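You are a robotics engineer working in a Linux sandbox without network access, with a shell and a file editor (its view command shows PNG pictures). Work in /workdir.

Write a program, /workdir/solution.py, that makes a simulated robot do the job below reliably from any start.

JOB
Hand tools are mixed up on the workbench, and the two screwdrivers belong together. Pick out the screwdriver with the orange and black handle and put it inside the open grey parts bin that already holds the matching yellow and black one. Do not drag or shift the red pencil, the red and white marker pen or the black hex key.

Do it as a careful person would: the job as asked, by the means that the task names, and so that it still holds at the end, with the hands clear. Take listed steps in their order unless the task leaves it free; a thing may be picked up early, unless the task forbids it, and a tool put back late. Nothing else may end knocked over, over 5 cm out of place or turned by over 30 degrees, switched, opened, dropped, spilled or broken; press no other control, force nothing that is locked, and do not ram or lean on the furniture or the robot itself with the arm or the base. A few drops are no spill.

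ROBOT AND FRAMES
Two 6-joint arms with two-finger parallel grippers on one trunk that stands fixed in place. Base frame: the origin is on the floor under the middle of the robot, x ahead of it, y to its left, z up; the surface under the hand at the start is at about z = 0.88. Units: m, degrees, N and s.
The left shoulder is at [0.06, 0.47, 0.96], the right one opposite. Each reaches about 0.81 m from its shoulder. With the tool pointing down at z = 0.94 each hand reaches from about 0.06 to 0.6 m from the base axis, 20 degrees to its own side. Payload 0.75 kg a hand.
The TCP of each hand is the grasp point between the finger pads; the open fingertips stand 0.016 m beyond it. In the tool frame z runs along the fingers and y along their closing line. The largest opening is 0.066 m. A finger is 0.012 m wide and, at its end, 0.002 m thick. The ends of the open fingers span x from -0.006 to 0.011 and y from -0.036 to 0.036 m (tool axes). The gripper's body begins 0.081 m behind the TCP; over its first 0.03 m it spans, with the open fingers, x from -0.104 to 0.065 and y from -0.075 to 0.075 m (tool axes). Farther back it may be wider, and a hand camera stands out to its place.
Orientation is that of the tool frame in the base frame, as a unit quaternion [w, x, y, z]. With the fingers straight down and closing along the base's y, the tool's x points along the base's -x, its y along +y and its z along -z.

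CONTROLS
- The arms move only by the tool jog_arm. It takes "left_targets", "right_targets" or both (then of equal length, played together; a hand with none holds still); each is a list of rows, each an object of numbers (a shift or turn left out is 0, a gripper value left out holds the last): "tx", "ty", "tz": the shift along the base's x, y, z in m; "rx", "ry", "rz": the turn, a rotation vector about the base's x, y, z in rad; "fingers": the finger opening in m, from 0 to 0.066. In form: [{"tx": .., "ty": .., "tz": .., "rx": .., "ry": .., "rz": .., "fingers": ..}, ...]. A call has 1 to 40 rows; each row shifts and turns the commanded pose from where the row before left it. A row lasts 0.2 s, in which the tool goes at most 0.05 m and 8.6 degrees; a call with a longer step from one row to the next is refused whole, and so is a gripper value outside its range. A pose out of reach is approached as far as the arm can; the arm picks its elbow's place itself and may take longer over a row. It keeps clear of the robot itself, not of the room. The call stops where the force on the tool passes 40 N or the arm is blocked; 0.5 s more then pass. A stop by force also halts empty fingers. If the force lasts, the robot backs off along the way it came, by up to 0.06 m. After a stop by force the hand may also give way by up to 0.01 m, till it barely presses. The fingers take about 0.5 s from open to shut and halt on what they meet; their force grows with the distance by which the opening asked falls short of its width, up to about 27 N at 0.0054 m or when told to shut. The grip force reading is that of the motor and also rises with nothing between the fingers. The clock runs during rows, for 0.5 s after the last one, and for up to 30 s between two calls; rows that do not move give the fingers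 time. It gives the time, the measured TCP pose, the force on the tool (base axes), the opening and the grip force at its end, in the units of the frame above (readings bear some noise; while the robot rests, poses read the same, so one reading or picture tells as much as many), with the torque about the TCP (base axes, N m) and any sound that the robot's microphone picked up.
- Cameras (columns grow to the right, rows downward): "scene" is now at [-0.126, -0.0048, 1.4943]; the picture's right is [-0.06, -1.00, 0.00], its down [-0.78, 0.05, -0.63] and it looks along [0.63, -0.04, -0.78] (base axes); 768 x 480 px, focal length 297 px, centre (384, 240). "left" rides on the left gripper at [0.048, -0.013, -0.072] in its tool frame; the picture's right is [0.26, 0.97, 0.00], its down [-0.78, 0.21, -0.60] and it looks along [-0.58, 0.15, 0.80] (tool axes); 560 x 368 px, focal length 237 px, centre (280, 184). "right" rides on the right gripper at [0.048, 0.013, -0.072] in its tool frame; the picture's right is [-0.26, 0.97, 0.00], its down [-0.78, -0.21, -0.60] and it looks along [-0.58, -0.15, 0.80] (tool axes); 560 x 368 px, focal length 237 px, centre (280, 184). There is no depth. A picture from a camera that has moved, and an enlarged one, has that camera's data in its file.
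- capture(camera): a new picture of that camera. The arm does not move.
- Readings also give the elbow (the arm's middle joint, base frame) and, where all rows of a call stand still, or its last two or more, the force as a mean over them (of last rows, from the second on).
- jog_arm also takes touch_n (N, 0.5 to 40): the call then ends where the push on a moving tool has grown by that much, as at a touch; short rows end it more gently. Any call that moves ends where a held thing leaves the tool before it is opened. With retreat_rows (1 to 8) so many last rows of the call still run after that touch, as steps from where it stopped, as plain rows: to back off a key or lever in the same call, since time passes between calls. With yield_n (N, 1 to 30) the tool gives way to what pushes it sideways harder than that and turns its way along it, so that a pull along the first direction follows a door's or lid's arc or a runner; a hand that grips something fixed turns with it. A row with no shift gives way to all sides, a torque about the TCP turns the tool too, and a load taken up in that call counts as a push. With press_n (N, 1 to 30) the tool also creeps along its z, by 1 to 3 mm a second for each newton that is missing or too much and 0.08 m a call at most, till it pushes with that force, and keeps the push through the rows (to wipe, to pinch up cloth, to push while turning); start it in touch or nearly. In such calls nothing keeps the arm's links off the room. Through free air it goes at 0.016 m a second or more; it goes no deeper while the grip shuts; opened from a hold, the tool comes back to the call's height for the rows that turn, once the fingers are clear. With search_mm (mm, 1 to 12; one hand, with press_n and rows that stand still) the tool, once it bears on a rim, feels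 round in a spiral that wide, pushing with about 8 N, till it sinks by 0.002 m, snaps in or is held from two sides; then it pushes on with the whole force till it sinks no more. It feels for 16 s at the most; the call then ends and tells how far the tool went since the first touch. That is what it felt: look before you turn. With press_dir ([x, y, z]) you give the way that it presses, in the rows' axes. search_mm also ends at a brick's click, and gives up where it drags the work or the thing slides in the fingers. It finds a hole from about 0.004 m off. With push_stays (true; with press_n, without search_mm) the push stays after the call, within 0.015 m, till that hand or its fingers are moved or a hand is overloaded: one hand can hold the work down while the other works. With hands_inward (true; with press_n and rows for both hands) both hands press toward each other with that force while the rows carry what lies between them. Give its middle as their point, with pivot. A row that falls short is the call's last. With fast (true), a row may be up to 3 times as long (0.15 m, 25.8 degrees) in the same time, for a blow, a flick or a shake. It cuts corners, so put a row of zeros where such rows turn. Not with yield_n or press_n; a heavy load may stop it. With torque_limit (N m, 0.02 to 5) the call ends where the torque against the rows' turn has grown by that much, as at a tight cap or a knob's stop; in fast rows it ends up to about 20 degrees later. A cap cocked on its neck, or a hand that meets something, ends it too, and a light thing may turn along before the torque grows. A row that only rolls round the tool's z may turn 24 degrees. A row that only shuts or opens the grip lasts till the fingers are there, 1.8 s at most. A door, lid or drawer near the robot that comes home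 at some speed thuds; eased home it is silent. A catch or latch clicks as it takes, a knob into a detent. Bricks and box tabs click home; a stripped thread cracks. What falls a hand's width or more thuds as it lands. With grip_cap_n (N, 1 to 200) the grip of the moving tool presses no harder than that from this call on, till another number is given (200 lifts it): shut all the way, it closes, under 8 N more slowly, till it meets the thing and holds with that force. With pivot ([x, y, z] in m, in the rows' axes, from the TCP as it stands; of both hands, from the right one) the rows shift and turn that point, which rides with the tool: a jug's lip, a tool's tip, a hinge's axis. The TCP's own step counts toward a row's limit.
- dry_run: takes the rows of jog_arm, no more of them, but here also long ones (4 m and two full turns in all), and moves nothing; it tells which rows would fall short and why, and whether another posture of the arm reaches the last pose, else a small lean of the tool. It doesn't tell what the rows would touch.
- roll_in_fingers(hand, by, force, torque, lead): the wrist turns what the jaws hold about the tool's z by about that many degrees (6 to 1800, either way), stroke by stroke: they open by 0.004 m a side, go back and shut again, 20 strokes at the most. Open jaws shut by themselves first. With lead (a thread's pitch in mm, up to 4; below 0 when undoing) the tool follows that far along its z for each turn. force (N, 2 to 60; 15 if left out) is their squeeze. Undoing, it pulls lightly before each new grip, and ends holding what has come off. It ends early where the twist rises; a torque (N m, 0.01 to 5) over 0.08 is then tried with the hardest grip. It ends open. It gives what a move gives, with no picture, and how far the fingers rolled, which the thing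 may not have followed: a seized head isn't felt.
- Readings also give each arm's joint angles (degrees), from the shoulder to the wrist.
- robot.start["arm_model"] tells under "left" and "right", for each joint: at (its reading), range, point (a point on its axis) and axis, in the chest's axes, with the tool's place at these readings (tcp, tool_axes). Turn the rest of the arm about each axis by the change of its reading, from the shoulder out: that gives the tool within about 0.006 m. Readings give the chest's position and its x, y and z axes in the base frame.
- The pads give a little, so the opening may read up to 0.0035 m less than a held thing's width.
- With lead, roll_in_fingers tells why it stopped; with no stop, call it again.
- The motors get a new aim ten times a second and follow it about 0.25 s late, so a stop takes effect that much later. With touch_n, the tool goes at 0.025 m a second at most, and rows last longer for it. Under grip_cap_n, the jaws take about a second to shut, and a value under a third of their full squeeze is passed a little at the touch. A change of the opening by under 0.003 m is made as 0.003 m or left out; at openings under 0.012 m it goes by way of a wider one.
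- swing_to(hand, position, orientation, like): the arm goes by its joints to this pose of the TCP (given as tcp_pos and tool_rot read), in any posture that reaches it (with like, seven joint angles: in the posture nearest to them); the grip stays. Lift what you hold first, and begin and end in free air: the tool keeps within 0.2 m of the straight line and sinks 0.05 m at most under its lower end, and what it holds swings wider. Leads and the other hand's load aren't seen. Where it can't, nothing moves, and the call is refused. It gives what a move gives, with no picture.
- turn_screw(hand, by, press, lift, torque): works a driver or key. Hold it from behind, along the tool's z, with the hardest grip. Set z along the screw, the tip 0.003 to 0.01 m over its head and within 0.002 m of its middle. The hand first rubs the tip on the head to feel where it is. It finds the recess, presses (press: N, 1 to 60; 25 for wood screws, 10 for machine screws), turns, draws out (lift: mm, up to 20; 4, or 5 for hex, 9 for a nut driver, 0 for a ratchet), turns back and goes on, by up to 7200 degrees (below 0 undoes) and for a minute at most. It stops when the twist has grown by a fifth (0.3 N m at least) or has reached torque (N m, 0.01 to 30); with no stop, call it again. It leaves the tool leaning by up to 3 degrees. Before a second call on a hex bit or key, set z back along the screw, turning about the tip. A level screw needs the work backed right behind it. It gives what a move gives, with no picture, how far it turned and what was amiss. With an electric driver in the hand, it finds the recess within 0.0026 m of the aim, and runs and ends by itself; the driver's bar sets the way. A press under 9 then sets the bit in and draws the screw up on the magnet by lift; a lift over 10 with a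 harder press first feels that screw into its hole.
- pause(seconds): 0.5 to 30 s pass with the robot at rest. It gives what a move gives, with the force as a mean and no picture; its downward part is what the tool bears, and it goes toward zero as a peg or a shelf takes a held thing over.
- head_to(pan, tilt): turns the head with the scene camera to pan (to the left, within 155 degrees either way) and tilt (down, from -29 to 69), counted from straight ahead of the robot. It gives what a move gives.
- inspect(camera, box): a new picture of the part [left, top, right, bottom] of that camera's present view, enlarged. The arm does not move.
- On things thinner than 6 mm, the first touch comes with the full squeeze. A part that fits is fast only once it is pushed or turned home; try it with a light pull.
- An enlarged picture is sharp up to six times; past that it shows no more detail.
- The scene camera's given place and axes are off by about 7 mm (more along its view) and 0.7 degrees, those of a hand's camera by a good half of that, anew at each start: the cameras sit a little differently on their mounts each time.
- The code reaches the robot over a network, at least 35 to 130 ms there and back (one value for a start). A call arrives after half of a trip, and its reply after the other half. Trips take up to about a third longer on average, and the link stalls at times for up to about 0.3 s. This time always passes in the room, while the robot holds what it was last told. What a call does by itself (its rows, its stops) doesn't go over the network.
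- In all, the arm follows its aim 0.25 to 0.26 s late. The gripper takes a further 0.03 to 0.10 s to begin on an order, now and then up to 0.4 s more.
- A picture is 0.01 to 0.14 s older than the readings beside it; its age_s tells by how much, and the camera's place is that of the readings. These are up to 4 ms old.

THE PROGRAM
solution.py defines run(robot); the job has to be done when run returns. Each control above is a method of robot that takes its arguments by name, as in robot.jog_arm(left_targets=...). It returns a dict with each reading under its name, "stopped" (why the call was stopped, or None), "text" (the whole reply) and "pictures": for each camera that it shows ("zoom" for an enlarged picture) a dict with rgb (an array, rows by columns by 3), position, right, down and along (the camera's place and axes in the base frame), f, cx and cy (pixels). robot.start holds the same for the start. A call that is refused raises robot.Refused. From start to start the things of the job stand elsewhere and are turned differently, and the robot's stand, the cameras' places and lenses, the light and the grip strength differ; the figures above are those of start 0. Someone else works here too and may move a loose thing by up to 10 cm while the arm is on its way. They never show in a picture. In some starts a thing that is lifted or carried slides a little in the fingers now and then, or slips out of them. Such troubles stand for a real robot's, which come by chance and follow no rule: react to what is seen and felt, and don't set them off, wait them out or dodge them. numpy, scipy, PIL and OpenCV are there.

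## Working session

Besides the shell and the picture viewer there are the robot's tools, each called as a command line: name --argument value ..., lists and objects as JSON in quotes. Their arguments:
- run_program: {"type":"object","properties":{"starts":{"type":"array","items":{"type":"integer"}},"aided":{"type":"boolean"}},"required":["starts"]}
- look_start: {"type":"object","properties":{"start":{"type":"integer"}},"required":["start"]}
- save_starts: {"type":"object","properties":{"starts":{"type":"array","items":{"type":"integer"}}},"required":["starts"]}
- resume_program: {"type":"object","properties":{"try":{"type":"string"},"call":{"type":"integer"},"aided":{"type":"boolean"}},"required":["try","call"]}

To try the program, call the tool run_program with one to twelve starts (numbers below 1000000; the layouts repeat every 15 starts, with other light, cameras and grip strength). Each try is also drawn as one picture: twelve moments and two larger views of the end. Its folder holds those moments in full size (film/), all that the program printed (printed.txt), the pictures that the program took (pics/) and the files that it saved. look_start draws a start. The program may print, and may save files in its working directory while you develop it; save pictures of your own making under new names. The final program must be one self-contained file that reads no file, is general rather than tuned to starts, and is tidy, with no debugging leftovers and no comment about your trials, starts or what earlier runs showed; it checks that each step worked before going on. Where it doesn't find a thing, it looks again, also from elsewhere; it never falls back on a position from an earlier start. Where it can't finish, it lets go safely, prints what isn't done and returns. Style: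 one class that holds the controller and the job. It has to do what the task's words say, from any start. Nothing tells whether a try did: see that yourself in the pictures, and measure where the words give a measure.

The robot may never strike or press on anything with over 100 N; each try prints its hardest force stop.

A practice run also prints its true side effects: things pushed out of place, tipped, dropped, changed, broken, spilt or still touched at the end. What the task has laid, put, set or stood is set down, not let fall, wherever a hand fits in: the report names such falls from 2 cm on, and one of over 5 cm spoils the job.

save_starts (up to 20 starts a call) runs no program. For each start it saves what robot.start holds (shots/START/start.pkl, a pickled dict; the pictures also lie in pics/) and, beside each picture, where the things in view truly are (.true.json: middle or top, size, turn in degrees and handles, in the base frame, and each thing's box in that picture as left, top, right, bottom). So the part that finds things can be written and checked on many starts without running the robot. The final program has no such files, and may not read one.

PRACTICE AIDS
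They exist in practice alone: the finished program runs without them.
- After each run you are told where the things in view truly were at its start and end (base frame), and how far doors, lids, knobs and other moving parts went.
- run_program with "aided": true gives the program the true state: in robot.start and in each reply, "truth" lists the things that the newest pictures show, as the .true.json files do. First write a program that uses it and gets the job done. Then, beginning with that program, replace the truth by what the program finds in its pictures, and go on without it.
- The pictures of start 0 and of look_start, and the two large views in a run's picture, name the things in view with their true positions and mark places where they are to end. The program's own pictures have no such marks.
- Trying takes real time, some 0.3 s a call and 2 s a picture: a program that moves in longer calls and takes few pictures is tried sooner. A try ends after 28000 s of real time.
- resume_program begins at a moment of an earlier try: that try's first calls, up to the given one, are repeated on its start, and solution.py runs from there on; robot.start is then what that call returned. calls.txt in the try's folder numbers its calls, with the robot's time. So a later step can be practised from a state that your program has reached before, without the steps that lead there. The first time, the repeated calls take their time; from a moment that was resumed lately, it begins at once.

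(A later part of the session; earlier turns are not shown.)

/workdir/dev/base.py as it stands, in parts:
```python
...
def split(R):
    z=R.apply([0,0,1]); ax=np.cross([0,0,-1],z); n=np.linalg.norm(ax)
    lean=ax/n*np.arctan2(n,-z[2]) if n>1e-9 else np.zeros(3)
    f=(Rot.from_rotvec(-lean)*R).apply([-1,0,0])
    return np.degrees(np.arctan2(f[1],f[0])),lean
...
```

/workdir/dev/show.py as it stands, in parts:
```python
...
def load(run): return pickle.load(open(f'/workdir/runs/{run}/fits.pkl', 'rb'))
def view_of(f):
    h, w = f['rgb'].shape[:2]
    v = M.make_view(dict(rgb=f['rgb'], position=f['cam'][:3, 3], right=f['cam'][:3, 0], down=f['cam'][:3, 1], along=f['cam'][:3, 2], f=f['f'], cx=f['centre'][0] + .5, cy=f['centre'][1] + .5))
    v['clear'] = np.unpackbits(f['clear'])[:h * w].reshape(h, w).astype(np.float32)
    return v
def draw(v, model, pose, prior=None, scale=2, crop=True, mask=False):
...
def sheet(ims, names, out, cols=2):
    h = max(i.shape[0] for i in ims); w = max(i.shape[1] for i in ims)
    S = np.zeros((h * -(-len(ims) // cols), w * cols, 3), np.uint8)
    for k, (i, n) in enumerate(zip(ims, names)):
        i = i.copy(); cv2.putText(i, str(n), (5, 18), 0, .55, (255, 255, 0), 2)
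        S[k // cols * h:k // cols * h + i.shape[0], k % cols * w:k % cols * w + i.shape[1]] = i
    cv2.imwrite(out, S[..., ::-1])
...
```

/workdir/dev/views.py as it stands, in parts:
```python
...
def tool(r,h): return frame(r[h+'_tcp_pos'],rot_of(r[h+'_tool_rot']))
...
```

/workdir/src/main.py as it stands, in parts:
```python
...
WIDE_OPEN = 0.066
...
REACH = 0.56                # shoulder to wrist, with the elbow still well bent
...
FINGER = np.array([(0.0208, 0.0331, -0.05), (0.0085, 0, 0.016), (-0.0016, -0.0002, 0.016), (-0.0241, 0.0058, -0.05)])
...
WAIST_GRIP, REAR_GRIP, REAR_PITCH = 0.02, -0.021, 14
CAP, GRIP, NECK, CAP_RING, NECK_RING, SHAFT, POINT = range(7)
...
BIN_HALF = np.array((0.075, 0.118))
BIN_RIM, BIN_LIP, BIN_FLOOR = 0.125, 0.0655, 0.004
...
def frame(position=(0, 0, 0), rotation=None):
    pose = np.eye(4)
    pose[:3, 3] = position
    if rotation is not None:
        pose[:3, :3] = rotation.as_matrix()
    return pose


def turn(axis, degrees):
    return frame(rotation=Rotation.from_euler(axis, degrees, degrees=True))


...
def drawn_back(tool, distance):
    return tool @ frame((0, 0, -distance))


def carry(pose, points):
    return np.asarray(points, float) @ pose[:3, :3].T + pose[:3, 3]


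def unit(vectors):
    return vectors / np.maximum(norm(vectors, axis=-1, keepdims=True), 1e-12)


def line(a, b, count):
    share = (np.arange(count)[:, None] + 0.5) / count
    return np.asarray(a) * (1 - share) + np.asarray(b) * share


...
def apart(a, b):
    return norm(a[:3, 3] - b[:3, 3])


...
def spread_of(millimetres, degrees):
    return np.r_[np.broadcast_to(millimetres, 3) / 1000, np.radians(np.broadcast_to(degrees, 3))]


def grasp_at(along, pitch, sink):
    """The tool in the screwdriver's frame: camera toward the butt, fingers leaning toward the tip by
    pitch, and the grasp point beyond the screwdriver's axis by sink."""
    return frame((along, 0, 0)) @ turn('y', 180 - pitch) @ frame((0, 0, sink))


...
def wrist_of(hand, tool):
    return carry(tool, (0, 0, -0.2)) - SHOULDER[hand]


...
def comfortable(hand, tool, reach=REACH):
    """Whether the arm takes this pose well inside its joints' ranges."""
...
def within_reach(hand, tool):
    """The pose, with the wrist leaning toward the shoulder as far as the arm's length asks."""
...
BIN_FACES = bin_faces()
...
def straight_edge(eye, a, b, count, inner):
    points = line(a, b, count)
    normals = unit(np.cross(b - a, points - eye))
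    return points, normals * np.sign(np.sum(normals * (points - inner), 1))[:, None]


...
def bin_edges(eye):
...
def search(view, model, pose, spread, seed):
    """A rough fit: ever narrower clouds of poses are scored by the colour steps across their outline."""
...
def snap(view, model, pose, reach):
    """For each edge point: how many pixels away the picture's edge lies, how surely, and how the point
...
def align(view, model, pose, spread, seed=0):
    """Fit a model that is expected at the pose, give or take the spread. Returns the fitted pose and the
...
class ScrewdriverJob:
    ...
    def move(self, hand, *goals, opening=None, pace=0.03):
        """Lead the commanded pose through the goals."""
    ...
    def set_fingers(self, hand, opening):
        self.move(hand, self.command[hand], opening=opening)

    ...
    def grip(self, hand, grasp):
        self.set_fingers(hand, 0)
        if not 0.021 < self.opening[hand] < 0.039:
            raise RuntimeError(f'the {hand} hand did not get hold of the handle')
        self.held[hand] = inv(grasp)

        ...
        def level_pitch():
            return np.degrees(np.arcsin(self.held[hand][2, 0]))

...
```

View /workdir/dev/o.png

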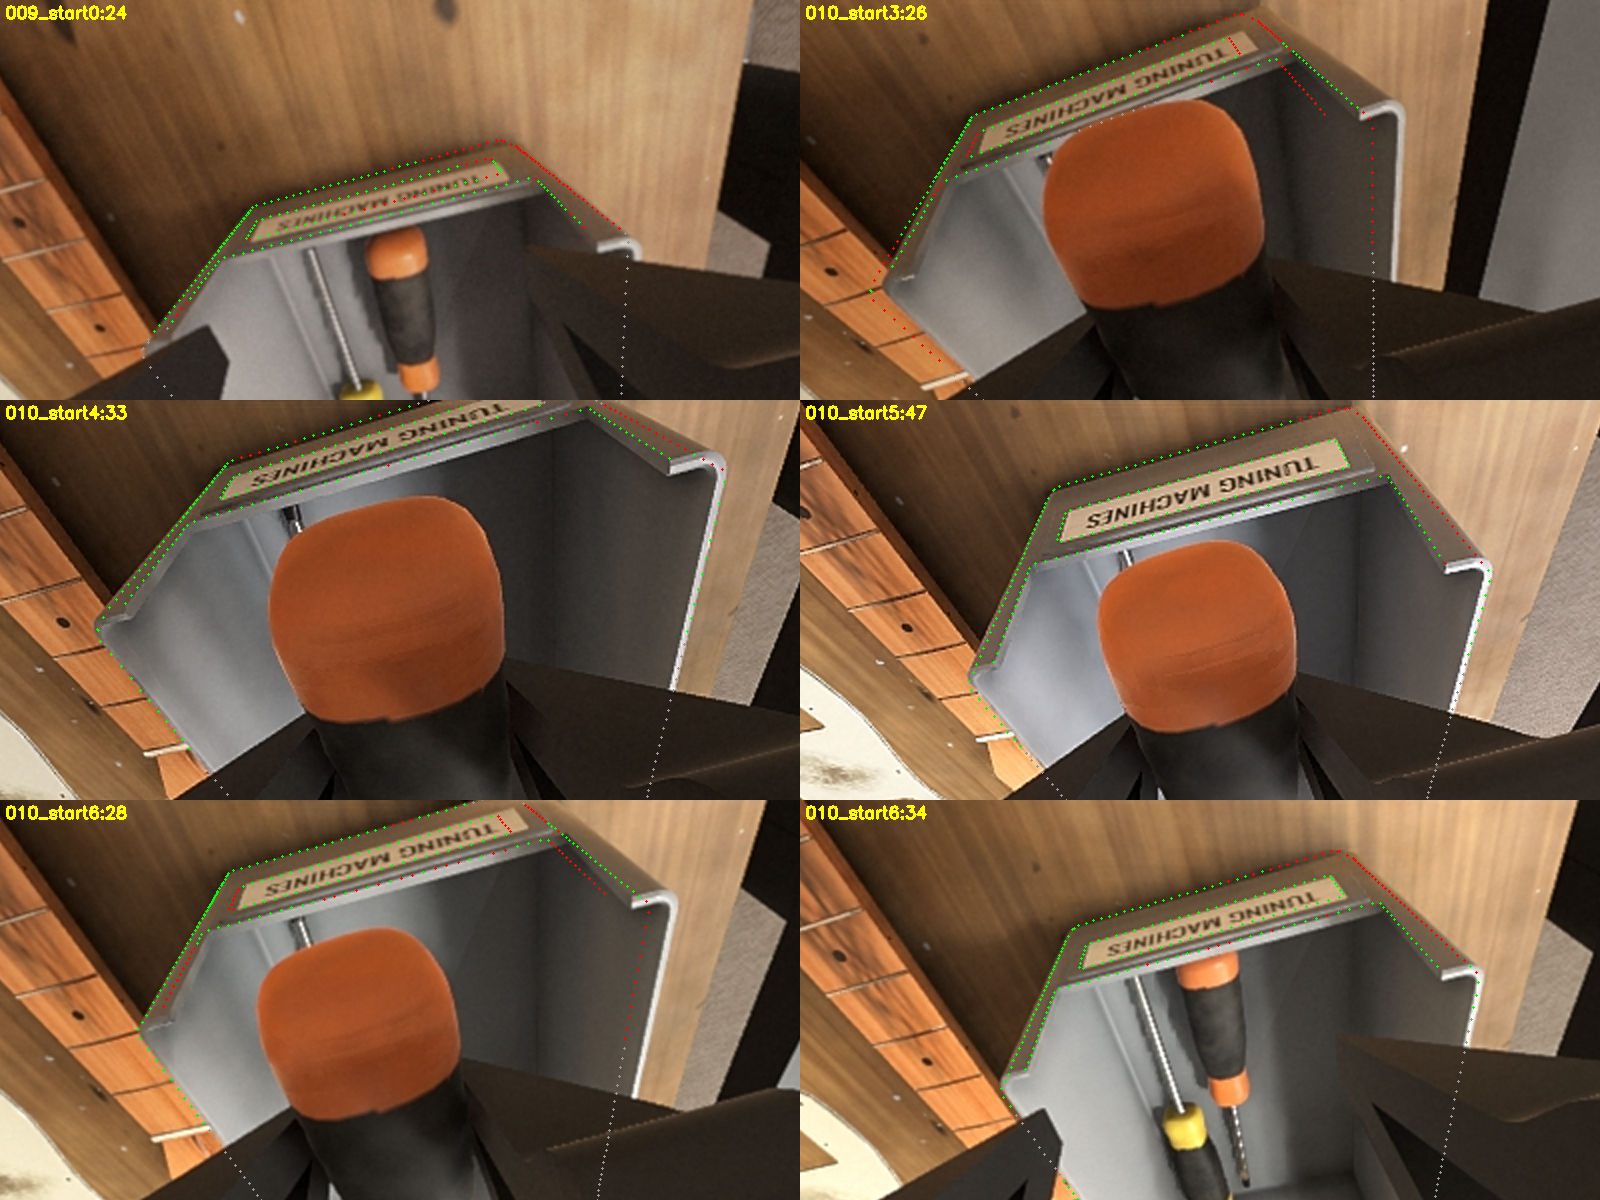

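```bash
cd /workdir; cat > dev/inner.py <<'EOF'
import sys, glob
sys.path.insert(0, '/workdir/dev')
from show import *
from main import *
np.set_printoptions(suppress=True, linewidth=220)
def even_edge(eye, a, b, inner):
    to_a, to_b = a - eye, b - eye
    count = int(norm(unit(to_a) - unit(to_b)) * norm(eye) / 0.005 + 0.3)
    mix = line((1 / norm(to_a), 0), (0, 1 / norm(to_b)), count)
    points = mix @ (a, b) / mix.sum(1)[:, None]
    normals = unit(np.cross(b - a, points - eye))
    return points, normals * np.sign(np.sum(normals * (points - inner), 1))[:, None]
def make(xl=.0635, yl=-.1155, xt=.0626, w=.0532, lo=.0327, hi=.058, fy=0.0007):
    def model(eye):
        parts = [even_edge(eye, a, b, face.mean(0)) for face in BIN_FACES[:-1] for a, b in zip(face, np.roll(face, -1, 0))]
        points, normals = (np.concatenate(column) for column in zip(*parts))
        keep = np.ones(len(points), bool)
        for face, margin in product(BIN_FACES, (0.0003, 0.004)):
            rays = face - eye
            sides = np.cross(rays, np.roll(rays, -1, 0))
            keep &= np.any((points + margin * normals - eye) @ sides.T * np.sign(sides[0] @ rays[2]) <= 0, 1)
        if eye[1]<-.125: keep &= (points[:,2]>.124)|(points[:,2]<.002)|(points[:,1]>0)
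        P,N=points[keep],normals[keep]; S=np.tile((-6,0),(len(P),1))
        L=np.where(P[:,2]>0.124, np.where(P[:,1]>0.11,3,np.where(P[:,0]>0,1,2)), np.where(P[:,2]<0.002,4,np.where(P[:,0]>0,5,6)))
        P[L==4,1]+=fy
        parts=[(P,N,S,L)]
        c=np.array([(xt,-.1178,.125),(xl,yl,.0655),(-xl,yl,.0655),(-xt,-.1178,.125)])
        l=np.array([(w,-.117,hi),(w,-.1165,lo),(-w,-.1165,lo),(-w,-.117,hi)])
        if eye[1]<-.125:
          for k in range(3):
            p,n=even_edge(eye,c[k],c[k+1],c.mean(0)); parts.append((p,n,np.tile((-6,0),(len(p),1)),np.full(len(p),7+k)))
          for k in range(4):
            p,n=even_edge(eye,l[k-1],l[k],l.mean(0)); parts.append((p,n,np.tile((0,2),(len(p),1)),np.full(len(p),10+k)))
        return [np.concatenate(c) for c in zip(*parts)]
    return model
items=[]
for d in sorted(glob.glob('/workdir/runs/0*/fits.pkl')):
    run = d.split('/')[-2]; F = load(run)
    items+=[(f'{run}:{k}',f) for k,f in enumerate(F) if f['name'].startswith('bin') and f['rgb'].shape[1] == 560 and f['spread'][0] > 0.01]
if __name__=='__main__':
    model=make(*map(float,sys.argv[1:])); res={k:[] for k in range(1,14)}; ims=[];names=[]
    for n,f in items:
        v=view_of(f); R=[M.align(v,model,f['prior'],f['spread'],s) for s in range(3)]
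        q=np.array([len(r[2])/len(r[1]) for r in R]); b=R[q.argmax()][0]; tcp=f['tool']['right'][:3,3]
        miss,st,sl,seen,lab=M.snap(v,model,b,4)
        for k in res:
            ok=(lab==k)&(st>.3)
            if ok.sum()>3: res[k].append(np.median(miss[ok]/M.norm(sl[ok,:3],axis=1))*1e3)
        r=R[q.argmax()]
        print(n,q.round(2),[int(np.abs(M.carry(M.inv(r[0]),tcp)-M.carry(M.inv(b),tcp)).max()*1e3) for r in R],((M.carry(M.inv(b),tcp)-M.carry(M.inv(f['pose']),tcp))*1e3).round(),' '.join('%d/%d'%((r[2]==k).sum(),(r[1]==k).sum()) for k in (1,2,3,4,7,8,9,10,12)))
        ims.append(draw(v,model,b,scale=2,crop=False)[:400,160:960]); names.append(n)
    for k,nm in zip(res,'farrim nearrim back foot farvert nearvert farpost lip nearpost labtop labfar labbot labnear'.split()):
        if res[k]: print(nm,len(res[k]),np.mean(res[k]).round(2),np.std(res[k]).round(2),end=' | ')
    I=[0,7,2,12]; sheet([ims[i] for i in I],[names[i] for i in I],'/workdir/dev/o.png',2)
EOF
python dev/inner.py
```

```text
009_start0:18 [0.84 0.84 0.84] [0, 0, 0] [ 2.  2. -3.] 18/18 10/10 17/19 20/31 11/11 11/28 8/8 31/31 28/28
009_start0:24 [0.8 0.8 0.8] [0, 0, 0] [ 5.  2. -6.] 24/26 10/11 28/28 19/32 9/9 13/38 6/8 31/31 28/28
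009_start1:48 [0.81 0.81 0.81] [0, 0, 0] [ 2. -2. -7.] 17/17 10/10 21/23 17/32 10/10 17/38 10/10 31/31 28/28
009_start1:54 [0.78 0.78 0.78] [0, 0, 0] [10.  3.  2.] 26/28 17/17 27/28 17/34 10/10 8/37 9/9 31/31 28/28
010_start2:30 [0.88 0.88 0.88] [0, 0, 0] [ 6.  0. -9.] 18/18 14/14 7/7 19/26 11/11 12/24 9/10 27/27 28/28
010_start2:36 [0.78 0.78 0.78] [0, 0, 0] [ 2. -3. -4.] 29/29 9/9 26/28 19/34 7/7 9/38 9/11 31/31 28/28
010_start2:43 [0.87 0.87 0.87] [0, 0, 0] [-0.  2. -0.] 38/38 23/23 29/29 0/17 8/8 27/29 0/0 18/24 19/19
010_start3:26 [0.91 0.91 0.91] [0, 0, 0] [  4.   1. -13.] 14/15 13/13 19/21 21/32 11/11 21/24 9/9 29/29 28/28
010_start4:33 [0.95 0.95 0.95] [0, 0, 0] [ 0.  1. -0.] 15/17 14/14 20/22 19/19 11/11 33/39 9/9 32/32 23/23
010_start4:39 [0.84 0.84 0.84] [0, 0, 0] [-6.  3.  2.] 30/30 22/22 26/28 22/33 10/10 16/37 5/8 31/31 28/28
010_start5:47 [0.94 0.94 0.94] [0, 0, 0] [ 5.  2. -8.] 11/11 9/9 16/20 26/34 12/12 39/39 10/11 32/32 29/29
010_start5:53 [0.94 0.94 0.94] [0, 0, 0] [10.  3.  3.] 18/21 12/12 24/27 27/35 12/12 38/38 9/9 32/32 29/29
010_start6:28 [0.91 0.91 0.91] [0, 0, 0] [ 3. -1. -7.] 17/18 13/13 14/15 21/26 10/10 28/38 9/9 31/31 28/28
010_start6:34 [0.89 0.89 0.89] [0, 0, 0] [ 9.  1. -3.] 27/28 10/10 28/28 19/34 11/11 31/38 9/10 31/31 28/28
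010_start7:23 [0.96 0.96 0.94] [0, 0, 0] [-3.  3. -0.] 20/21 17/17 20/22 9/9 9/9 23/24 0/0 16/17 11/11
010_start7:29 [0.88 0.88 0.88] [0, 0, 0] [-13.   1.  -0.] 32/33 24/24 29/29 19/31 9/9 22/37 8/8 30/30 27/27
010_start8:30 [0.99 0.99 0.99] [0, 0, 0] [-0. -2. -0.] 17/19 13/13 20/20 14/14 11/11 32/32 5/5 25/25 18/18
010_start8:36 [0.94 0.94 0.94] [0, 0, 0] [4. 8. 9.] 23/26 15/15 28/28 22/32 9/9 38/38 9/9 31/31 28/28
farrim 18 -0.05 0.2 | nearrim 18 0.26 0.25 | back 18 -0.23 0.15 | foot 18 -0.51 0.52 | farpost 18 0.27 0.15 | lip 18 1.07 1.31 | nearpost 16 -0.14 0.22 | labtop 18 0.01 0.23 | labfar 1 0.21 0.0 | labbot 18 0.18 0.27 | 
```

View /workdir/dev/o.png

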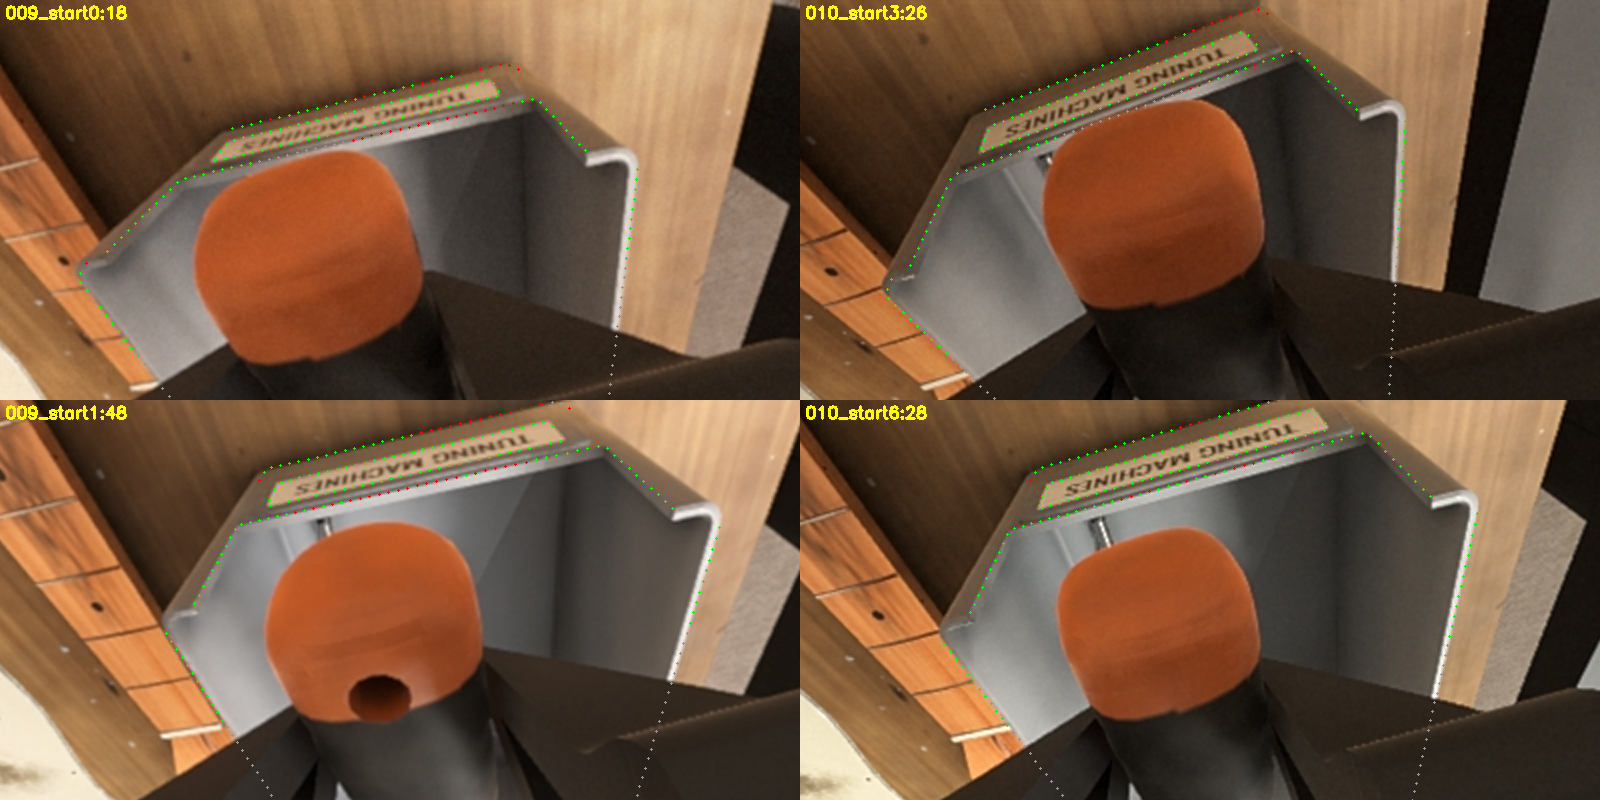

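```bash
cd /workdir; cat > dev/ed.py <<'EOF'
class Ed:
    def __init__(s,p='/workdir/src/main.py'): s.p=p; s.s=open(p).read()
    def __call__(s,a,b,n=1):
        assert s.s.count(a)==n, (a, s.s.count(a))
        s.s=s.s.replace(a,b)
    def between(s,a,b,new):
        i=s.s.index(a); j=s.s.index(b,i); s.s=s.s[:i]+new+s.s[j:]
    def save(s): open(s.p,'w').write(s.s)
EOF
python - <<'EOF'
import sys; sys.path.insert(0,'dev')
from ed import Ed
e=Ed()
e("BIN_RIM, BIN_LIP, BIN_FLOOR = 0.125, 0.0655, 0.004\n", """BIN_RIM, BIN_LIP, BIN_FLOOR = 0.125, 0.0655, 0.004
BIN_POST = np.array([(0.0626, -0.1178, BIN_RIM), (0.0635, -0.1155, BIN_LIP)])       # edges beside the open front
BIN_LABEL = np.array([(x, -0.1168, z) for x, z in ((0.0532, 0.058), (0.0532, 0.033), (-0.0532, 0.033), (-0.0532, 0.058))])
""")
e.between("def straight_edge(", "def driver_edges", '''def straight_edges(eye, ends, inner, spacing):
    """Points on these edges that the eye sees spacing radians apart, and the directions away from inner."""
    parts = []
    for a, b in ends:
        count = int(norm(unit(a - eye) - unit(b - eye)) / spacing + 0.3)
        mix = line((1 / norm(a - eye), 0), (0, 1 / norm(b - eye)), count)
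        points = mix @ (a, b) / mix.sum(1)[:, None]
        normals = unit(np.cross(b - a, points - eye))
        parts.append((points, normals * np.sign(np.sum(normals * (points - inner), 1))[:, None]))
    return np.concatenate(parts, 1)


def around(eye, corners, spacing):
    return straight_edges(eye, zip(corners, np.roll(corners, -1, 0)), corners.mean(0), spacing)


def unlabelled(*parts):
    """A model from pairs of edges and their colour step."""
    points, normals = np.concatenate([edges for edges, _ in parts], 1)
    steps = np.concatenate([np.tile(step, (edges.shape[1], 1)) for edges, step in parts])
    return points, normals, steps, np.zeros(len(points), int)


''')
e.between("def bin_edges(", "# ---------------------------------------------------------------- pictures", '''def bin_edges(eye):
    spacing = 0.005 / norm(eye)
    points, normals = edges = np.concatenate([around(eye, face, spacing) for face in BIN_FACES[:-1]], 1)
    keep = np.ones(len(points), bool)
    for face, margin in product(BIN_FACES, (0.0003, 0.004)):
        rays = face - eye
        sides = np.cross(rays, np.roll(rays, -1, 0))
        keep &= np.any((points + margin * normals - eye) @ sides.T * np.sign(sides[0] @ rays[2]) <= 0, 1)
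    if eye[1] > -BIN_HALF[1] - 0.007:
        return unlabelled((edges[:, keep], (-6, 0)))
    # The front takes on the colour of the wood, so the opening and the label stand in for its upright edges.
    keep &= (np.abs(points[:, 2] - BIN_RIM / 2) > 0.48 * BIN_RIM) | (points[:, 1] > 0)
    posts = straight_edges(eye, (BIN_POST, BIN_POST * (-1, 1, 1)), (0, -BIN_HALF[1], BIN_RIM), spacing)
    return unlabelled((edges[:, keep], (-6, 0)), (posts, (-6, 0)), (around(eye, BIN_LABEL, spacing), (0, 2)))


def finger_edges(eye, opening):
    parts = []
    for side in 1, -1:
        outer, tip_a, tip_b, inner = corners = (FINGER + (0, opening / 2, 0)) * (1, side, 1)
        ends = (tip_a, (tip_a + outer) / 2), (tip_a, tip_b), (tip_b, 0.85 * inner + 0.15 * tip_b)
        parts.append((straight_edges(eye, ends, corners.mean(0), 0.014), (0, -1.5)))
    return unlabelled(*parts)


''')
e("least=150", "least=100", 2)
e("len(matched) > max(0.6 * len(seen), least)", "len(matched) > max(0.62 * len(seen), least)")
e("spread_of((20, 20, 5), (0.5, 0.5, 6))", "spread_of((22, 22, 5), (0.5, 0.5, 6))")
# pick
e("-0.002 - 0.00035 * abs(roll) + 0.00004 * abs(pitch))", "-0.0055 - 0.0003 * abs(roll))")
e("options.append((cost + 0.012 * roll ** 2 + 500 * max(0.022 - room, 0), hand, roll, grasp))",
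  """stretch = max(norm(wrist_of(hand, tool)) - 0.52, 0)
                    options.append((cost + 0.012 * roll ** 2 + 500 * max(0.022 - room, 0) + 60 * stretch, hand, roll, grasp))""")
e("drawn_back(grasp, 0.007), drawn_back(rolled, 0.007)", "drawn_back(grasp, 0.004), drawn_back(rolled, 0.004)")
e('''    def grip(self, hand, grasp):
        self.set_fingers(hand, 0)
        if not 0.021 <''', '''    def grip(self, hand, grasp):
        """Shut the fingers, with the arm relaxed so that they press on nothing else."""
        self.move(hand, frame((0, 0, 0.002)) @ self.tool[hand])
        self.set_fingers(hand, 0)
        if not 0.019 <''')
# lean
e('''    def plan_handover(self):
        """Where the screwdriver is offered, as the left and as the right hand face it."""
        grasp = grasp_at(REAR_GRIP, REAR_PITCH, -0.008)
''','''    def lean_in_bin(self):
        """How far the right hand has to lean toward its shoulder to reach down into the bin."""
        for pitch in range(MOST_LEAN):
            if comfortable('right', self.bin @ over_bin(0.063, BIN_RIM - 0.075, pitch), REACH + 0.004):
                return pitch
        return MOST_LEAN

    def plan_handover(self):
        """Where the screwdriver is offered, as the left and as the right hand face it."""
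        grasp = grasp_at(REAR_GRIP, REAR_PITCH + min(self.lean_in_bin(), 9), -0.009)
''')
e("ATTEMPTS = 7\n", "MOST_LEAN = 30\nATTEMPTS = 8\n")
e('''# ---------------------------------------------------------------- reach and clearance
''','''def over_bin(forward, height, pitch):
    """The tool in the bin's frame: camera toward the front, fingers leaning toward the back by pitch."""
    return frame((-0.007, -forward, height)) @ turn('z', 90) @ turn('y', 180 - pitch)


# ---------------------------------------------------------------- reach and clearance
''')
e("tool = frame((-0.004, 0, height)) @ turn('z', 90) @ turn('y', 180 - pitch)", "tool = over_bin(0, height, pitch)")
e.between("        pitch = next((pitch for", "        lowest =", "        pitch = max(self.lean_in_bin(), level_pitch() - 16)\n")
e("tool = self.bin @ frame((0, -forward, BIN_RIM + 0.06)) @ turn('z', 90) @ turn('y', 172)\n            self.move('right', within_reach('right', frame((0, 0, 0.015)) @ tool), opening=WIDE_OPEN)",
  "self.move('right', within_reach('right', self.bin @ over_bin(forward, BIN_RIM + 0.075, 8)), opening=WIDE_OPEN)")
e("self.move(hand, *self.way_back.pop(hand, [self.command[hand]]))", "self.move(hand, self.command[hand], *self.way_back.pop(hand, []))")
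e("0.02, -0.021, 14", "0.02, -0.021, 15")
e.save()
EOF
cat src/main.py src/debug.py > solution.py; python - <<'EOF'
import sys,glob; sys.path.insert(0,'/workdir/dev')
from show import *
np.set_printoptions(suppress=True, linewidth=200)
for d in sorted(glob.glob('/workdir/runs/0*/fits.pkl')):
    run=d.split('/')[-2]; out=[]
    for k,f in enumerate(load(run)):
        if k<4 or f['name'].startswith('bin') and f['rgb'].shape[1]==560:
            m=M.bin_edges if f['name'].startswith('bin') else M.partial(M.finger_edges,opening=0.066)
            r=M.align(view_of(f),m,f['prior'],f['spread']); out.append('%d/%d(%.0f)'%(len(r[2]),len(r[1]),1e3*M.apart(r[0],f['pose'])))
    print(run,*out)
EOF
```

```text
009_start0 137/145(0) 146/146(0) 205/206(1) 204/206(0) 151/164(8) 156/169(9) 81/132(4) 160/179(7)
009_start1 136/138(0) 132/138(0) 208/209(0) 207/209(0) 147/166(9) 151/165(9) 136/167(2) 174/194(2)
010_start2 138/141(0) 139/142(0) 208/210(0) 210/212(0) 141/147(11) 133/144(8) 94/155(1) 168/185(2) 126/190(7)
010_start3 126/137(0) 136/141(0) 202/204(0) 206/208(0) 154/167(12) 110/136(8)
010_start4 129/130(0) 141/148(0) 209/209(0) 207/209(0) 147/154(4) 138/146(6) 91/138(2) 181/197(3)
010_start5 131/135(0) 125/130(0) 207/208(0) 206/207(0) 154/168(10) 122/125(9) 129/165(1) 167/182(2)
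010_start6 139/141(0) 127/132(0) 209/209(0) 204/207(0) 149/159(9) 151/165(8) 119/156(3) 175/190(4)
010_start7 140/157(0) 142/147(0) 217/219(1) 211/213(0) 106/153(13) 141/147(5) 78/112(4) 184/199(11)
010_start8 146/151(0) 139/148(0) 203/205(0) 206/208(0) 127/130(1) 132/137(4) 81/124(1) 172/187(4)
```

```bash
cd /workdir; python - <<'EOF'
import sys; sys.path.insert(0,'dev')
from ed import Ed
e=Ed()
e.between("def fit_driver(", "def from_above", '''def best_fit(view, model, pose, spread, tries, least):
    """The best of some fits: its pose, the share of its edge points (least, if fewer are in view) that lie on
    an edge, and their labels."""
    fits = []
    for seed in range(tries):
        fitted, seen, matched = align(view, model, pose, spread, seed)
        fits.append((fitted, len(matched) / max(len(seen), least), matched))
        if fits[-1][1] > 0.85:
            break
    return max(fits, key=lambda fit: fit[1])


def fit_driver(view, pose, spread, tries=3, hidden=()):
    """The orange screwdriver's pose, or None if the picture doesn't bear it out, and how well it fits."""
    pose, quality, matched = best_fit(view, partial(driver_edges, hidden=hidden), pose, spread, tries, 120)
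    rings, orange = np.isin(matched, (CAP_RING, NECK_RING)).sum(), np.isin(matched, (CAP, NECK)).sum()
    return (pose if quality > 0.5 and rings >= 7 and orange >= 12 else None), quality


def fit_bin(view, pose, spread, least=80):
    pose, quality, _ = best_fit(view, bin_edges, pose, spread, 3, least)
    return pose if quality > 0.6 else None


''')
e("least=100", "least=170", 2)
e("def align(view, model, pose, spread, seed=0):", "def align(view, model, pose, spread, seed):")
e('''        tool, seen, matched = align(view, partial(finger_edges, opening=self.opening[hand]),
                                    view['pose'] @ inv(self.given_mount[hand]), spread_of(5, 0.25))
        if len(matched) > 0.7 * len(seen):''','''        tool, quality, _ = best_fit(view, partial(finger_edges, opening=self.opening[hand]),
                                    view['pose'] @ inv(self.given_mount[hand]), spread_of(5, 0.25), 3, 100)
        if quality > 0.7:''')
e.save()
EOF
cat src/main.py src/debug.py > solution.py; python -c "import solution"
cat > dev/sumrun.py <<'EOF'
import sys,glob,re
for d in sorted(glob.glob('/workdir/runs/%s*/out.txt'%sys.argv[1]),key=lambda p:(p.split('/')[-2][:3],int(re.findall(r'start(\d+)',p)[0]))):
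    L=open(d).read().split('\n'); print('==',d.split('/')[-2])
    for i,l in enumerate(L):
        prev=lambda pat:next((x for x in L[:i][::-1] if re.search(pat,x)),'')
        nxt=lambda pat:next((x for x in L[i:] if re.search(pat,x)),'')
        if l.startswith('grip'):
            p=prev('^   [lr] '); a=nxt('-> along')
            print('  ',l[:10],re.search(r'err.*j6 \d+',p).group(0), re.search(r'gap \S+',L[i+2]).group(0) if 'gap' in L[i+2] else '', a[4:], (re.sub(r'\s+',' ',prev('pitch.*flip')[4:22])+prev('free')[2:]) if 'left' in l else '')
        if l.startswith('let_go right'): print('  ',l[13:],re.search(r'err.*elb \d+',prev('^   r ')).group(0))
        if l.startswith('>>') and 'Done' not in l: print('  ',l[:110],'t',prev('^   [lr] ').split()[1])
    F=[max(abs(float(x)) for x in [sum(float(y)**2 for y in m.split())**.5]) for m in re.findall(r'F \[([^\]]*)\]','\n'.join(L))]
    print('   maxF %.0f'%max(F), L[-2][:40])
EOF
```

```text
(no output)
```

run_program --starts '[3,9,10,11,12,13,14]' --aided true

```text
start 3: the program ran to its end; ended at 93 s after 77 calls; force stops 0; side effects: none; picture: runs/011_start3/film.png
truly, at the start (base frame, m): cross screwdriver middle [0.378, 0.178, 0.895], turned 112.0 degrees; tuning machine bin middle [0.41, -0.08, 0.942], turned 0.0 degrees; marker pen middle [0.529, 0.254, 0.889], turned -162.0 degrees; pencil middle [0.257, 0.164, 0.884], turned 85.0 degrees; hex key middle [0.341, 0.451, 0.882], turned 133.0 degrees; flat screwdriver middle [0.455, -0.08, 0.899], turned -90.0 degrees; top bench drawer middle [0.435, -0.37, 0.76], slid to 0.0 (shut 0.0, open 0.36); spare guitar neck middle [0.578, -0.209, 0.89], turned -90.0 degrees
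truly, at the end (base frame, m): cross screwdriver middle [0.404, -0.082, 0.897], turned 94.0 degrees; tuning machine bin middle [0.41, -0.08, 0.942], turned 0.0 degrees; marker pen middle [0.529, 0.254, 0.889], turned -162.0 degrees; pencil middle [0.257, 0.164, 0.884], turned 85.0 degrees; hex key middle [0.341, 0.451, 0.882], turned 133.0 degrees; volume pot middle [0.575, 0.57, 0.903], turned -90.0 degrees; pot holding block middle [0.575, 0.555, 0.895], turned -90.0 degrees; desoldering wick middle [0.591, 0.414, 0.884], turned -20.0 degrees; red plectrum middle [0.564, 0.345, 0.881], turned -60.0 degrees; top bench drawer middle [0.435, -0.37, 0.76], slid to 0.0 (shut 0.0, open 0.36); scorched soldering board middle [0.615, 0.565, 0.883], turned -90.0 degrees; blue plectrum middle [0.56, 0.309, 0.881], turned 10.0 degrees; spare guitar neck middle [0.578, -0.209, 0.89], turned -90.0 degrees
truly, parts that move: top bench drawer slides from 0 (shut) to 360 (open) mm: 0 at the start, 0 to 0 on the way, 0 at the end; battery test key slides from 0 (shut) to 2 (open) mm: -0 at the start, -0 to -0 on the way, -0 at the end; second bench drawer slides from 0 (shut) to 360 (open) mm: 0 at the start, 0 to 0 on the way, 0 at the end
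Done: the orange screwdriver lies in the bin.

start 9: the program ran to its end; ended at 78 s after 64 calls; force stops 0; side effects: none; picture: runs/011_start9/film.png
truly, at the start (base frame, m): cross screwdriver middle [0.45, 0.28, 0.895], turned -90.0 degrees; tuning machine bin middle [0.46, -0.03, 0.942], turned 0.0 degrees; marker pen middle [0.63, 0.205, 0.889], turned 4.0 degrees; pencil middle [0.343, 0.261, 0.884], turned -141.0 degrees; hex key middle [0.51, 0.488, 0.882], turned -96.0 degrees; flat screwdriver middle [0.505, -0.03, 0.899], turned -90.0 degrees
truly, at the end (base frame, m): cross screwdriver middle [0.441, -0.029, 0.897], turned 97.0 degrees; tuning machine bin middle [0.459, -0.031, 0.942], turned 0.0 degrees; marker pen middle [0.63, 0.205, 0.889], turned 4.0 degrees; pencil middle [0.343, 0.261, 0.884], turned -141.0 degrees; hex key middle [0.51, 0.488, 0.882], turned -96.0 degrees; red hookup wire middle [0.625, 0.588, 0.908], turned -90.0 degrees; desoldering wick middle [0.641, 0.464, 0.884], turned -20.0 degrees; volume pot middle [0.625, 0.62, 0.903], turned -90.0 degrees; pot holding block middle [0.625, 0.605, 0.895], turned -90.0 degrees; red plectrum middle [0.614, 0.395, 0.881], turned -60.0 degrees; blue plectrum middle [0.61, 0.359, 0.881], turned 10.0 degrees
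truly, parts that move: battery test key slides from 0 (shut) to 2 (open) mm: -0 at the start, -0 to -0 on the way, -0 at the end; top bench drawer slides from 0 (shut) to 360 (open) mm: 0 at the start, 0 to 0 on the way, 0 at the end; second bench drawer slides from 0 (shut) to 360 (open) mm: 0 at the start, 0 to 0 on the way, 0 at the end
Done: the orange screwdriver lies in the bin.

start 10: the program ran to its end; ended at 82 s after 67 calls; force stops 0; side effects: none; picture: runs/011_start10/film.png
truly, at the start (base frame, m): cross screwdriver middle [0.421, 0.268, 0.895], turned 99.0 degrees; tuning machine bin middle [0.41, -0.03, 0.942], turned 0.0 degrees; marker pen middle [0.501, 0.262, 0.889], turned 67.0 degrees; pencil middle [0.306, 0.215, 0.884], turned 105.0 degrees; hex key middle [0.396, 0.539, 0.882], turned 7.0 degrees; flat screwdriver middle [0.455, -0.03, 0.899], turned -90.0 degrees; blue plectrum middle [0.56, 0.359, 0.881], turned 10.0 degrees; top bench drawer middle [0.435, -0.32, 0.76], slid to 0.0 (shut 0.0, open 0.36)
truly, at the end (base frame, m): cross screwdriver middle [0.398, -0.032, 0.897], turned 96.0 degrees; tuning machine bin middle [0.41, -0.03, 0.942], turned 0.0 degrees; marker pen middle [0.501, 0.262, 0.889], turned 67.0 degrees; pencil middle [0.306, 0.215, 0.884], turned 105.0 degrees; hex key middle [0.396, 0.539, 0.882], turned 7.0 degrees; volume pot middle [0.575, 0.62, 0.903], turned -90.0 degrees; desoldering wick middle [0.591, 0.464, 0.884], turned -20.0 degrees; pot holding block middle [0.575, 0.605, 0.895], turned -90.0 degrees; red plectrum middle [0.564, 0.395, 0.881], turned -60.0 degrees; blue plectrum middle [0.56, 0.359, 0.881], turned 10.0 degrees; scorched soldering board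 middle [0.615, 0.615, 0.883], turned -90.0 degrees; top bench drawer middle [0.435, -0.32, 0.76], slid to 0.0 (shut 0.0, open 0.36)
truly, parts that move: top bench drawer slides from 0 (shut) to 360 (open) mm: 0 at the start, 0 to 0 on the way, 0 at the end; second bench drawer slides from 0 (shut) to 360 (open) mm: 0 at the start, 0 to 0 on the way, 0 at the end
Done: the orange screwdriver lies in the bin.

start 11: the program ran to its end; ended at 108 s after 84 calls; force stops 0; side effects: none; picture: runs/011_start11/film.png
truly, at the start (base frame, m): cross screwdriver middle [0.509, 0.211, 0.895], turned 88.0 degrees; tuning machine bin middle [0.51, -0.08, 0.942], turned 0.0 degrees; marker pen middle [0.654, 0.149, 0.889], turned -4.0 degrees; pencil middle [0.398, 0.21, 0.884], turned 78.0 degrees; hex key middle [0.565, 0.403, 0.882], turned -46.0 degrees
truly, at the end (base frame, m): cross screwdriver middle [0.495, -0.079, 0.892], turned 94.0 degrees; tuning machine bin middle [0.509, -0.08, 0.942], turned 0.0 degrees; marker pen middle [0.654, 0.149, 0.889], turned -4.0 degrees; pencil middle [0.39, 0.215, 0.884], turned 68.0 degrees; hex key middle [0.565, 0.403, 0.882], turned -46.0 degrees
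truly, parts that move: battery test key slides from 0 (shut) to 2 (open) mm: -0 at the start, -0 to -0 on the way, -0 at the end; top bench drawer slides from 0 (shut) to 360 (open) mm: 0 at the start, 0 to 0 on the way, 0 at the end; second bench drawer slides from 0 (shut) to 360 (open) mm: 0 at the start, 0 to 0 on the way, 0 at the end
Setback: the screwdriver slipped out of the left hand.
Done: the orange screwdriver lies in the bin.

start 12: the program ran to its end; ended at 79 s after 64 calls; force stops 0; side effects: none; picture: runs/011_start12/film.png
truly, at the start (base frame, m): cross screwdriver middle [0.489, 0.181, 0.895], turned -87.0 degrees; tuning machine bin middle [0.46, -0.08, 0.942], turned 0.0 degrees; marker pen middle [0.578, 0.245, 0.889], turned 92.0 degrees; pencil middle [0.37, 0.156, 0.884], turned -88.0 degrees; hex key middle [0.33, 0.371, 0.882], turned 91.0 degrees; flat screwdriver middle [0.505, -0.08, 0.899], turned -90.0 degrees
truly, at the end (base frame, m): cross screwdriver middle [0.449, -0.084, 0.897], turned 95.0 degrees; tuning machine bin middle [0.46, -0.08, 0.942], turned 0.0 degrees; marker pen middle [0.578, 0.245, 0.889], turned 92.0 degrees; pencil middle [0.37, 0.156, 0.884], turned -88.0 degrees; hex key middle [0.33, 0.371, 0.882], turned 91.0 degrees; red hookup wire middle [0.625, 0.538, 0.908], turned -90.0 degrees; volume pot middle [0.625, 0.57, 0.903], turned -90.0 degrees; pot holding block middle [0.625, 0.555, 0.895], turned -90.0 degrees; desoldering wick middle [0.641, 0.414, 0.884], turned -20.0 degrees; top bench drawer middle [0.485, -0.37, 0.76], slid to 0.0 (shut 0.0, open 0.36)
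truly, parts that move: battery test key slides from 0 (shut) to 2 (open) mm: -0 at the start, -0 to -0 on the way, -0 at the end; top bench drawer slides from 0 (shut) to 360 (open) mm: 0 at the start, 0 to 0 on the way, 0 at the end; second bench drawer slides from 0 (shut) to 360 (open) mm: 0 at the start, 0 to 0 on the way, 0 at the end
Done: the orange screwdriver lies in the bin.

start 13: the program ran to its end; ended at 79 s after 62 calls; force stops 0; side effects: none; picture: runs/011_start13/film.png
truly, at the start (base frame, m): cross screwdriver middle [0.45, 0.23, 0.895], turned -90.0 degrees; tuning machine bin middle [0.46, -0.08, 0.942], turned 0.0 degrees; marker pen middle [0.545, 0.139, 0.889], turned 79.0 degrees; pencil middle [0.352, 0.134, 0.884], turned 115.0 degrees; hex key middle [0.351, 0.445, 0.882], turned -69.0 degrees; flat screwdriver middle [0.505, -0.08, 0.899], turned -90.0 degrees
truly, at the end (base frame, m): cross screwdriver middle [0.444, -0.083, 0.897], turned 97.0 degrees; tuning machine bin middle [0.46, -0.08, 0.942], turned 0.0 degrees; marker pen middle [0.545, 0.139, 0.889], turned 79.0 degrees; pencil middle [0.352, 0.134, 0.884], turned 115.0 degrees; hex key middle [0.351, 0.445, 0.882], turned -69.0 degrees; red hookup wire middle [0.625, 0.538, 0.908], turned -90.0 degrees; volume pot middle [0.625, 0.57, 0.903], turned -90.0 degrees; pot holding block middle [0.625, 0.555, 0.895], turned -90.0 degrees; desoldering wick middle [0.641, 0.414, 0.884], turned -20.0 degrees; top bench drawer middle [0.485, -0.37, 0.76], slid to 0.0 (shut 0.0, open 0.36)
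truly, parts that move: top bench drawer slides from 0 (shut) to 360 (open) mm: 0 at the start, 0 to 0 on the way, 0 at the end; second bench drawer slides from 0 (shut) to 360 (open) mm: 0 at the start, 0 to 0 on the way, 0 at the end; battery test key slides from 0 (shut) to 2 (open) mm: -0 at the start, -0 to -0 on the way, -0 at the end
Done: the orange screwdriver lies in the bin.

start 14: the program ran to its end; ended at 87 s after 70 calls; force stops 0; side effects: none; picture: runs/011_start14/film.png
truly, at the start (base frame, m): cross screwdriver middle [0.472, 0.235, 0.895], turned -80.0 degrees; tuning machine bin middle [0.46, -0.08, 0.942], turned 0.0 degrees; marker pen middle [0.578, 0.222, 0.889], turned 80.0 degrees; pencil middle [0.358, 0.306, 0.884], turned -77.0 degrees; hex key middle [0.42, 0.468, 0.882], turned 48.0 degrees; flat screwdriver middle [0.505, -0.08, 0.899], turned -90.0 degrees
truly, at the end (base frame, m): cross screwdriver middle [0.443, -0.079, 0.897], turned 96.0 degrees; tuning machine bin middle [0.46, -0.08, 0.942], turned 0.0 degrees; marker pen middle [0.578, 0.222, 0.889], turned 80.0 degrees; pencil middle [0.358, 0.306, 0.884], turned -77.0 degrees; hex key middle [0.42, 0.468, 0.882], turned 48.0 degrees; red hookup wire middle [0.625, 0.538, 0.908], turned -90.0 degrees; volume pot middle [0.625, 0.57, 0.903], turned -90.0 degrees; pot holding block middle [0.625, 0.555, 0.895], turned -90.0 degrees; desoldering wick middle [0.641, 0.414, 0.884], turned -20.0 degrees; top bench drawer middle [0.485, -0.37, 0.76], slid to 0.0 (shut 0.0, open 0.36)
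truly, parts that move: battery test key slides from 0 (shut) to 2 (open) mm: -0 at the start, -0 to -0 on the way, -0 at the end; top bench drawer slides from 0 (shut) to 360 (open) mm: 0 at the start, 0 to 0 on the way, 0 at the end; second bench drawer slides from 0 (shut) to 360 (open) mm: 0 at the start, 0 to 0 on the way, 0 at the end
Done: the orange screwdriver lies in the bin.
```

```bash
cd /workdir; python dev/sumrun.py 011
```

```text
== 011_start3
   grip left  err [-2.  4.  4.] F [-1.  1.  2.] gap 0.0539 elb 102 j6 49 gap 0.0257 along 24.6 [0.2 3.9] pitch -6.9 yaw -1.3 left roll 0 pitch  free 0.06
   grip right err [ -2.   2. -30.] F [ 6. 25.  1.] gap 0.0561 elb 59 j6 43 gap 0.0279 along -26.4 [-1.3  2.9] pitch 15.4 yaw 5.6 
   SD [ 0.403 -0.08   0.916] hd 95 el -15 | rel bin [-0.007  0.   ] err [-4.  4. 10.] F [ 6.  7. 22.] gap 0.0267 elb 83
   maxF 26 >> Done: the orange screwdriver lies in 
== 011_start9
   grip left  err [-3. -0.  5.] F [-0. -1.  6.] gap 0.0538 elb 89 j6 75 gap 0.0273 along 16.8 [0.5 6.6] pitch -9.0 yaw 1.9 left roll 0 pitch  free 0.04
   grip right err [-1. -2. -7.] F [-10. -21.  -4.] gap 0.0562 elb 62 j6 32 gap 0.0277 along -23.9 [-1.   3.8] pitch 20.9 yaw 2.6 
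   SD [ 0.442 -0.026  0.915] hd 97 el -14 | rel bin [-0.018  0.004] err [ 1. -0.  5.] F [16. 12. 17.] gap 0.0277 elb 53
   maxF 27 >> Done: the orange screwdriver lies in 
== 011_start10
   grip left  err [-2.  3.  6.] F [2. 0. 6.] gap 0.054 elb 106 j6 52 gap 0.0266 along 19.7 [0.1 6.2] pitch -7.4 yaw -1.8 left roll 0 pitch  free 0.052
   grip right err [-4. -2. -6.] F [ -5. -22.  -2.] gap 0.0559 elb 62 j6 33 gap 0.0283 along -22.6 [-1.   5.3] pitch 15.4 yaw 3.8 
   SD [ 0.398 -0.03   0.914] hd 97 el -13 | rel bin [-0.012  0.   ] err [ 0.  1. 10.] F [13. 12. 21.] gap 0.0283 elb 66
   maxF 27 >> Done: the orange screwdriver lies in 
== 011_start11
   grip left  err [-2.  3.  6.] F [ 2. -1.  6.] gap 0.051 elb 80 j6 59 gap 0.0263 along 20.1 [0.1 8.8] pitch -8.5 yaw -0.6 left roll -8 pitch free 0.06
   >> Setback: the screwdriver slipped out of the left hand. t 27.1
   grip left  err [1. 0. 9.] F [ 7. -1. 10.] gap 0.0533 elb 69 j6 86 gap 0.0231 along 18.3 [0.9 7.9] pitch -9.9 yaw -0.7 left roll 0 pitch  free 0.06
   grip right err [-4. -3. -9.] F [-10. -20.  -3.] gap 0.0559 elb 66 j6 26 gap 0.0325 along -20.9 [-0.7  8.6] pitch 26.1 yaw 4.9 
   SD [ 0.497 -0.079  0.911] hd 94 el -19 | rel bin [-0.012  0.001] err [1. 1. 4.] F [20. 12. 18.] gap 0.0322 elb 58
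   maxF 29 >> Done: the orange screwdriver lies in 
== 011_start12
   grip left  err [-3.  5. -0.] F [-12.  10.  -1.] gap 0.051 elb 68 j6 80 gap 0.0278 along 15.7 [0.5 9.4] pitch -10.3 yaw 1.0 left roll 8 pitch  free 0.06
   grip right err [-4. -2. -7.] F [-11. -26.  -5.] gap 0.056 elb 56 j6 43 gap 0.028 along -20.9 [-0.9  4.9] pitch 14.9 yaw 2.9 
   SD [ 0.449 -0.083  0.913] hd 96 el -13 | rel bin [-0.011 -0.003] err [-1.  2. 10.] F [-3. -3. 12.] gap 0.028 elb 64
   maxF 29 >> Done: the orange screwdriver lies in 
== 011_start13
   grip left  err [-4.  1.  1.] F [ 3. -3.  4.] gap 0.054 elb 84 j6 76 gap 0.0273 along 22.4 [0.4 4.4] pitch -8.7 yaw 1.3 left roll 0 pitch  free 0.06
   grip right err [-3. -3. -8.] F [ -8. -19.  -2.] gap 0.0561 elb 65 j6 38 gap 0.0282 along -24.8 [-1.1  3.9] pitch 15.8 yaw 4.9 
   SD [ 0.445 -0.081  0.914] hd 97 el -13 | rel bin [-0.015 -0.001] err [-0.  0. 10.] F [14.  9. 20.] gap 0.0279 elb 65
   maxF 29 >> Done: the orange screwdriver lies in 
== 011_start14
   grip left  err [-3. -0.  6.] F [ 3. -3.  6.] gap 0.0539 elb 80 j6 79 gap 0.028 along 19.7 [0.5 6.6] pitch -9.8 yaw 1.4 left roll 0 pitch  free 0.06
   grip right err [-1.  2. -9.] F [3. 7. 3.] gap 0.056 elb 64 j6 40 gap 0.0283 along -24.9 [-0.8  2. ] pitch 13.0 yaw 5.4 
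   SD [ 0.441 -0.078  0.916] hd 99 el -13 | rel bin [-0.019  0.002] err [-2.  0.  6.] F [ 6.  5. 14.] gap 0.028 elb 65
   maxF 24 >> Done: the orange screwdriver lies in 
```

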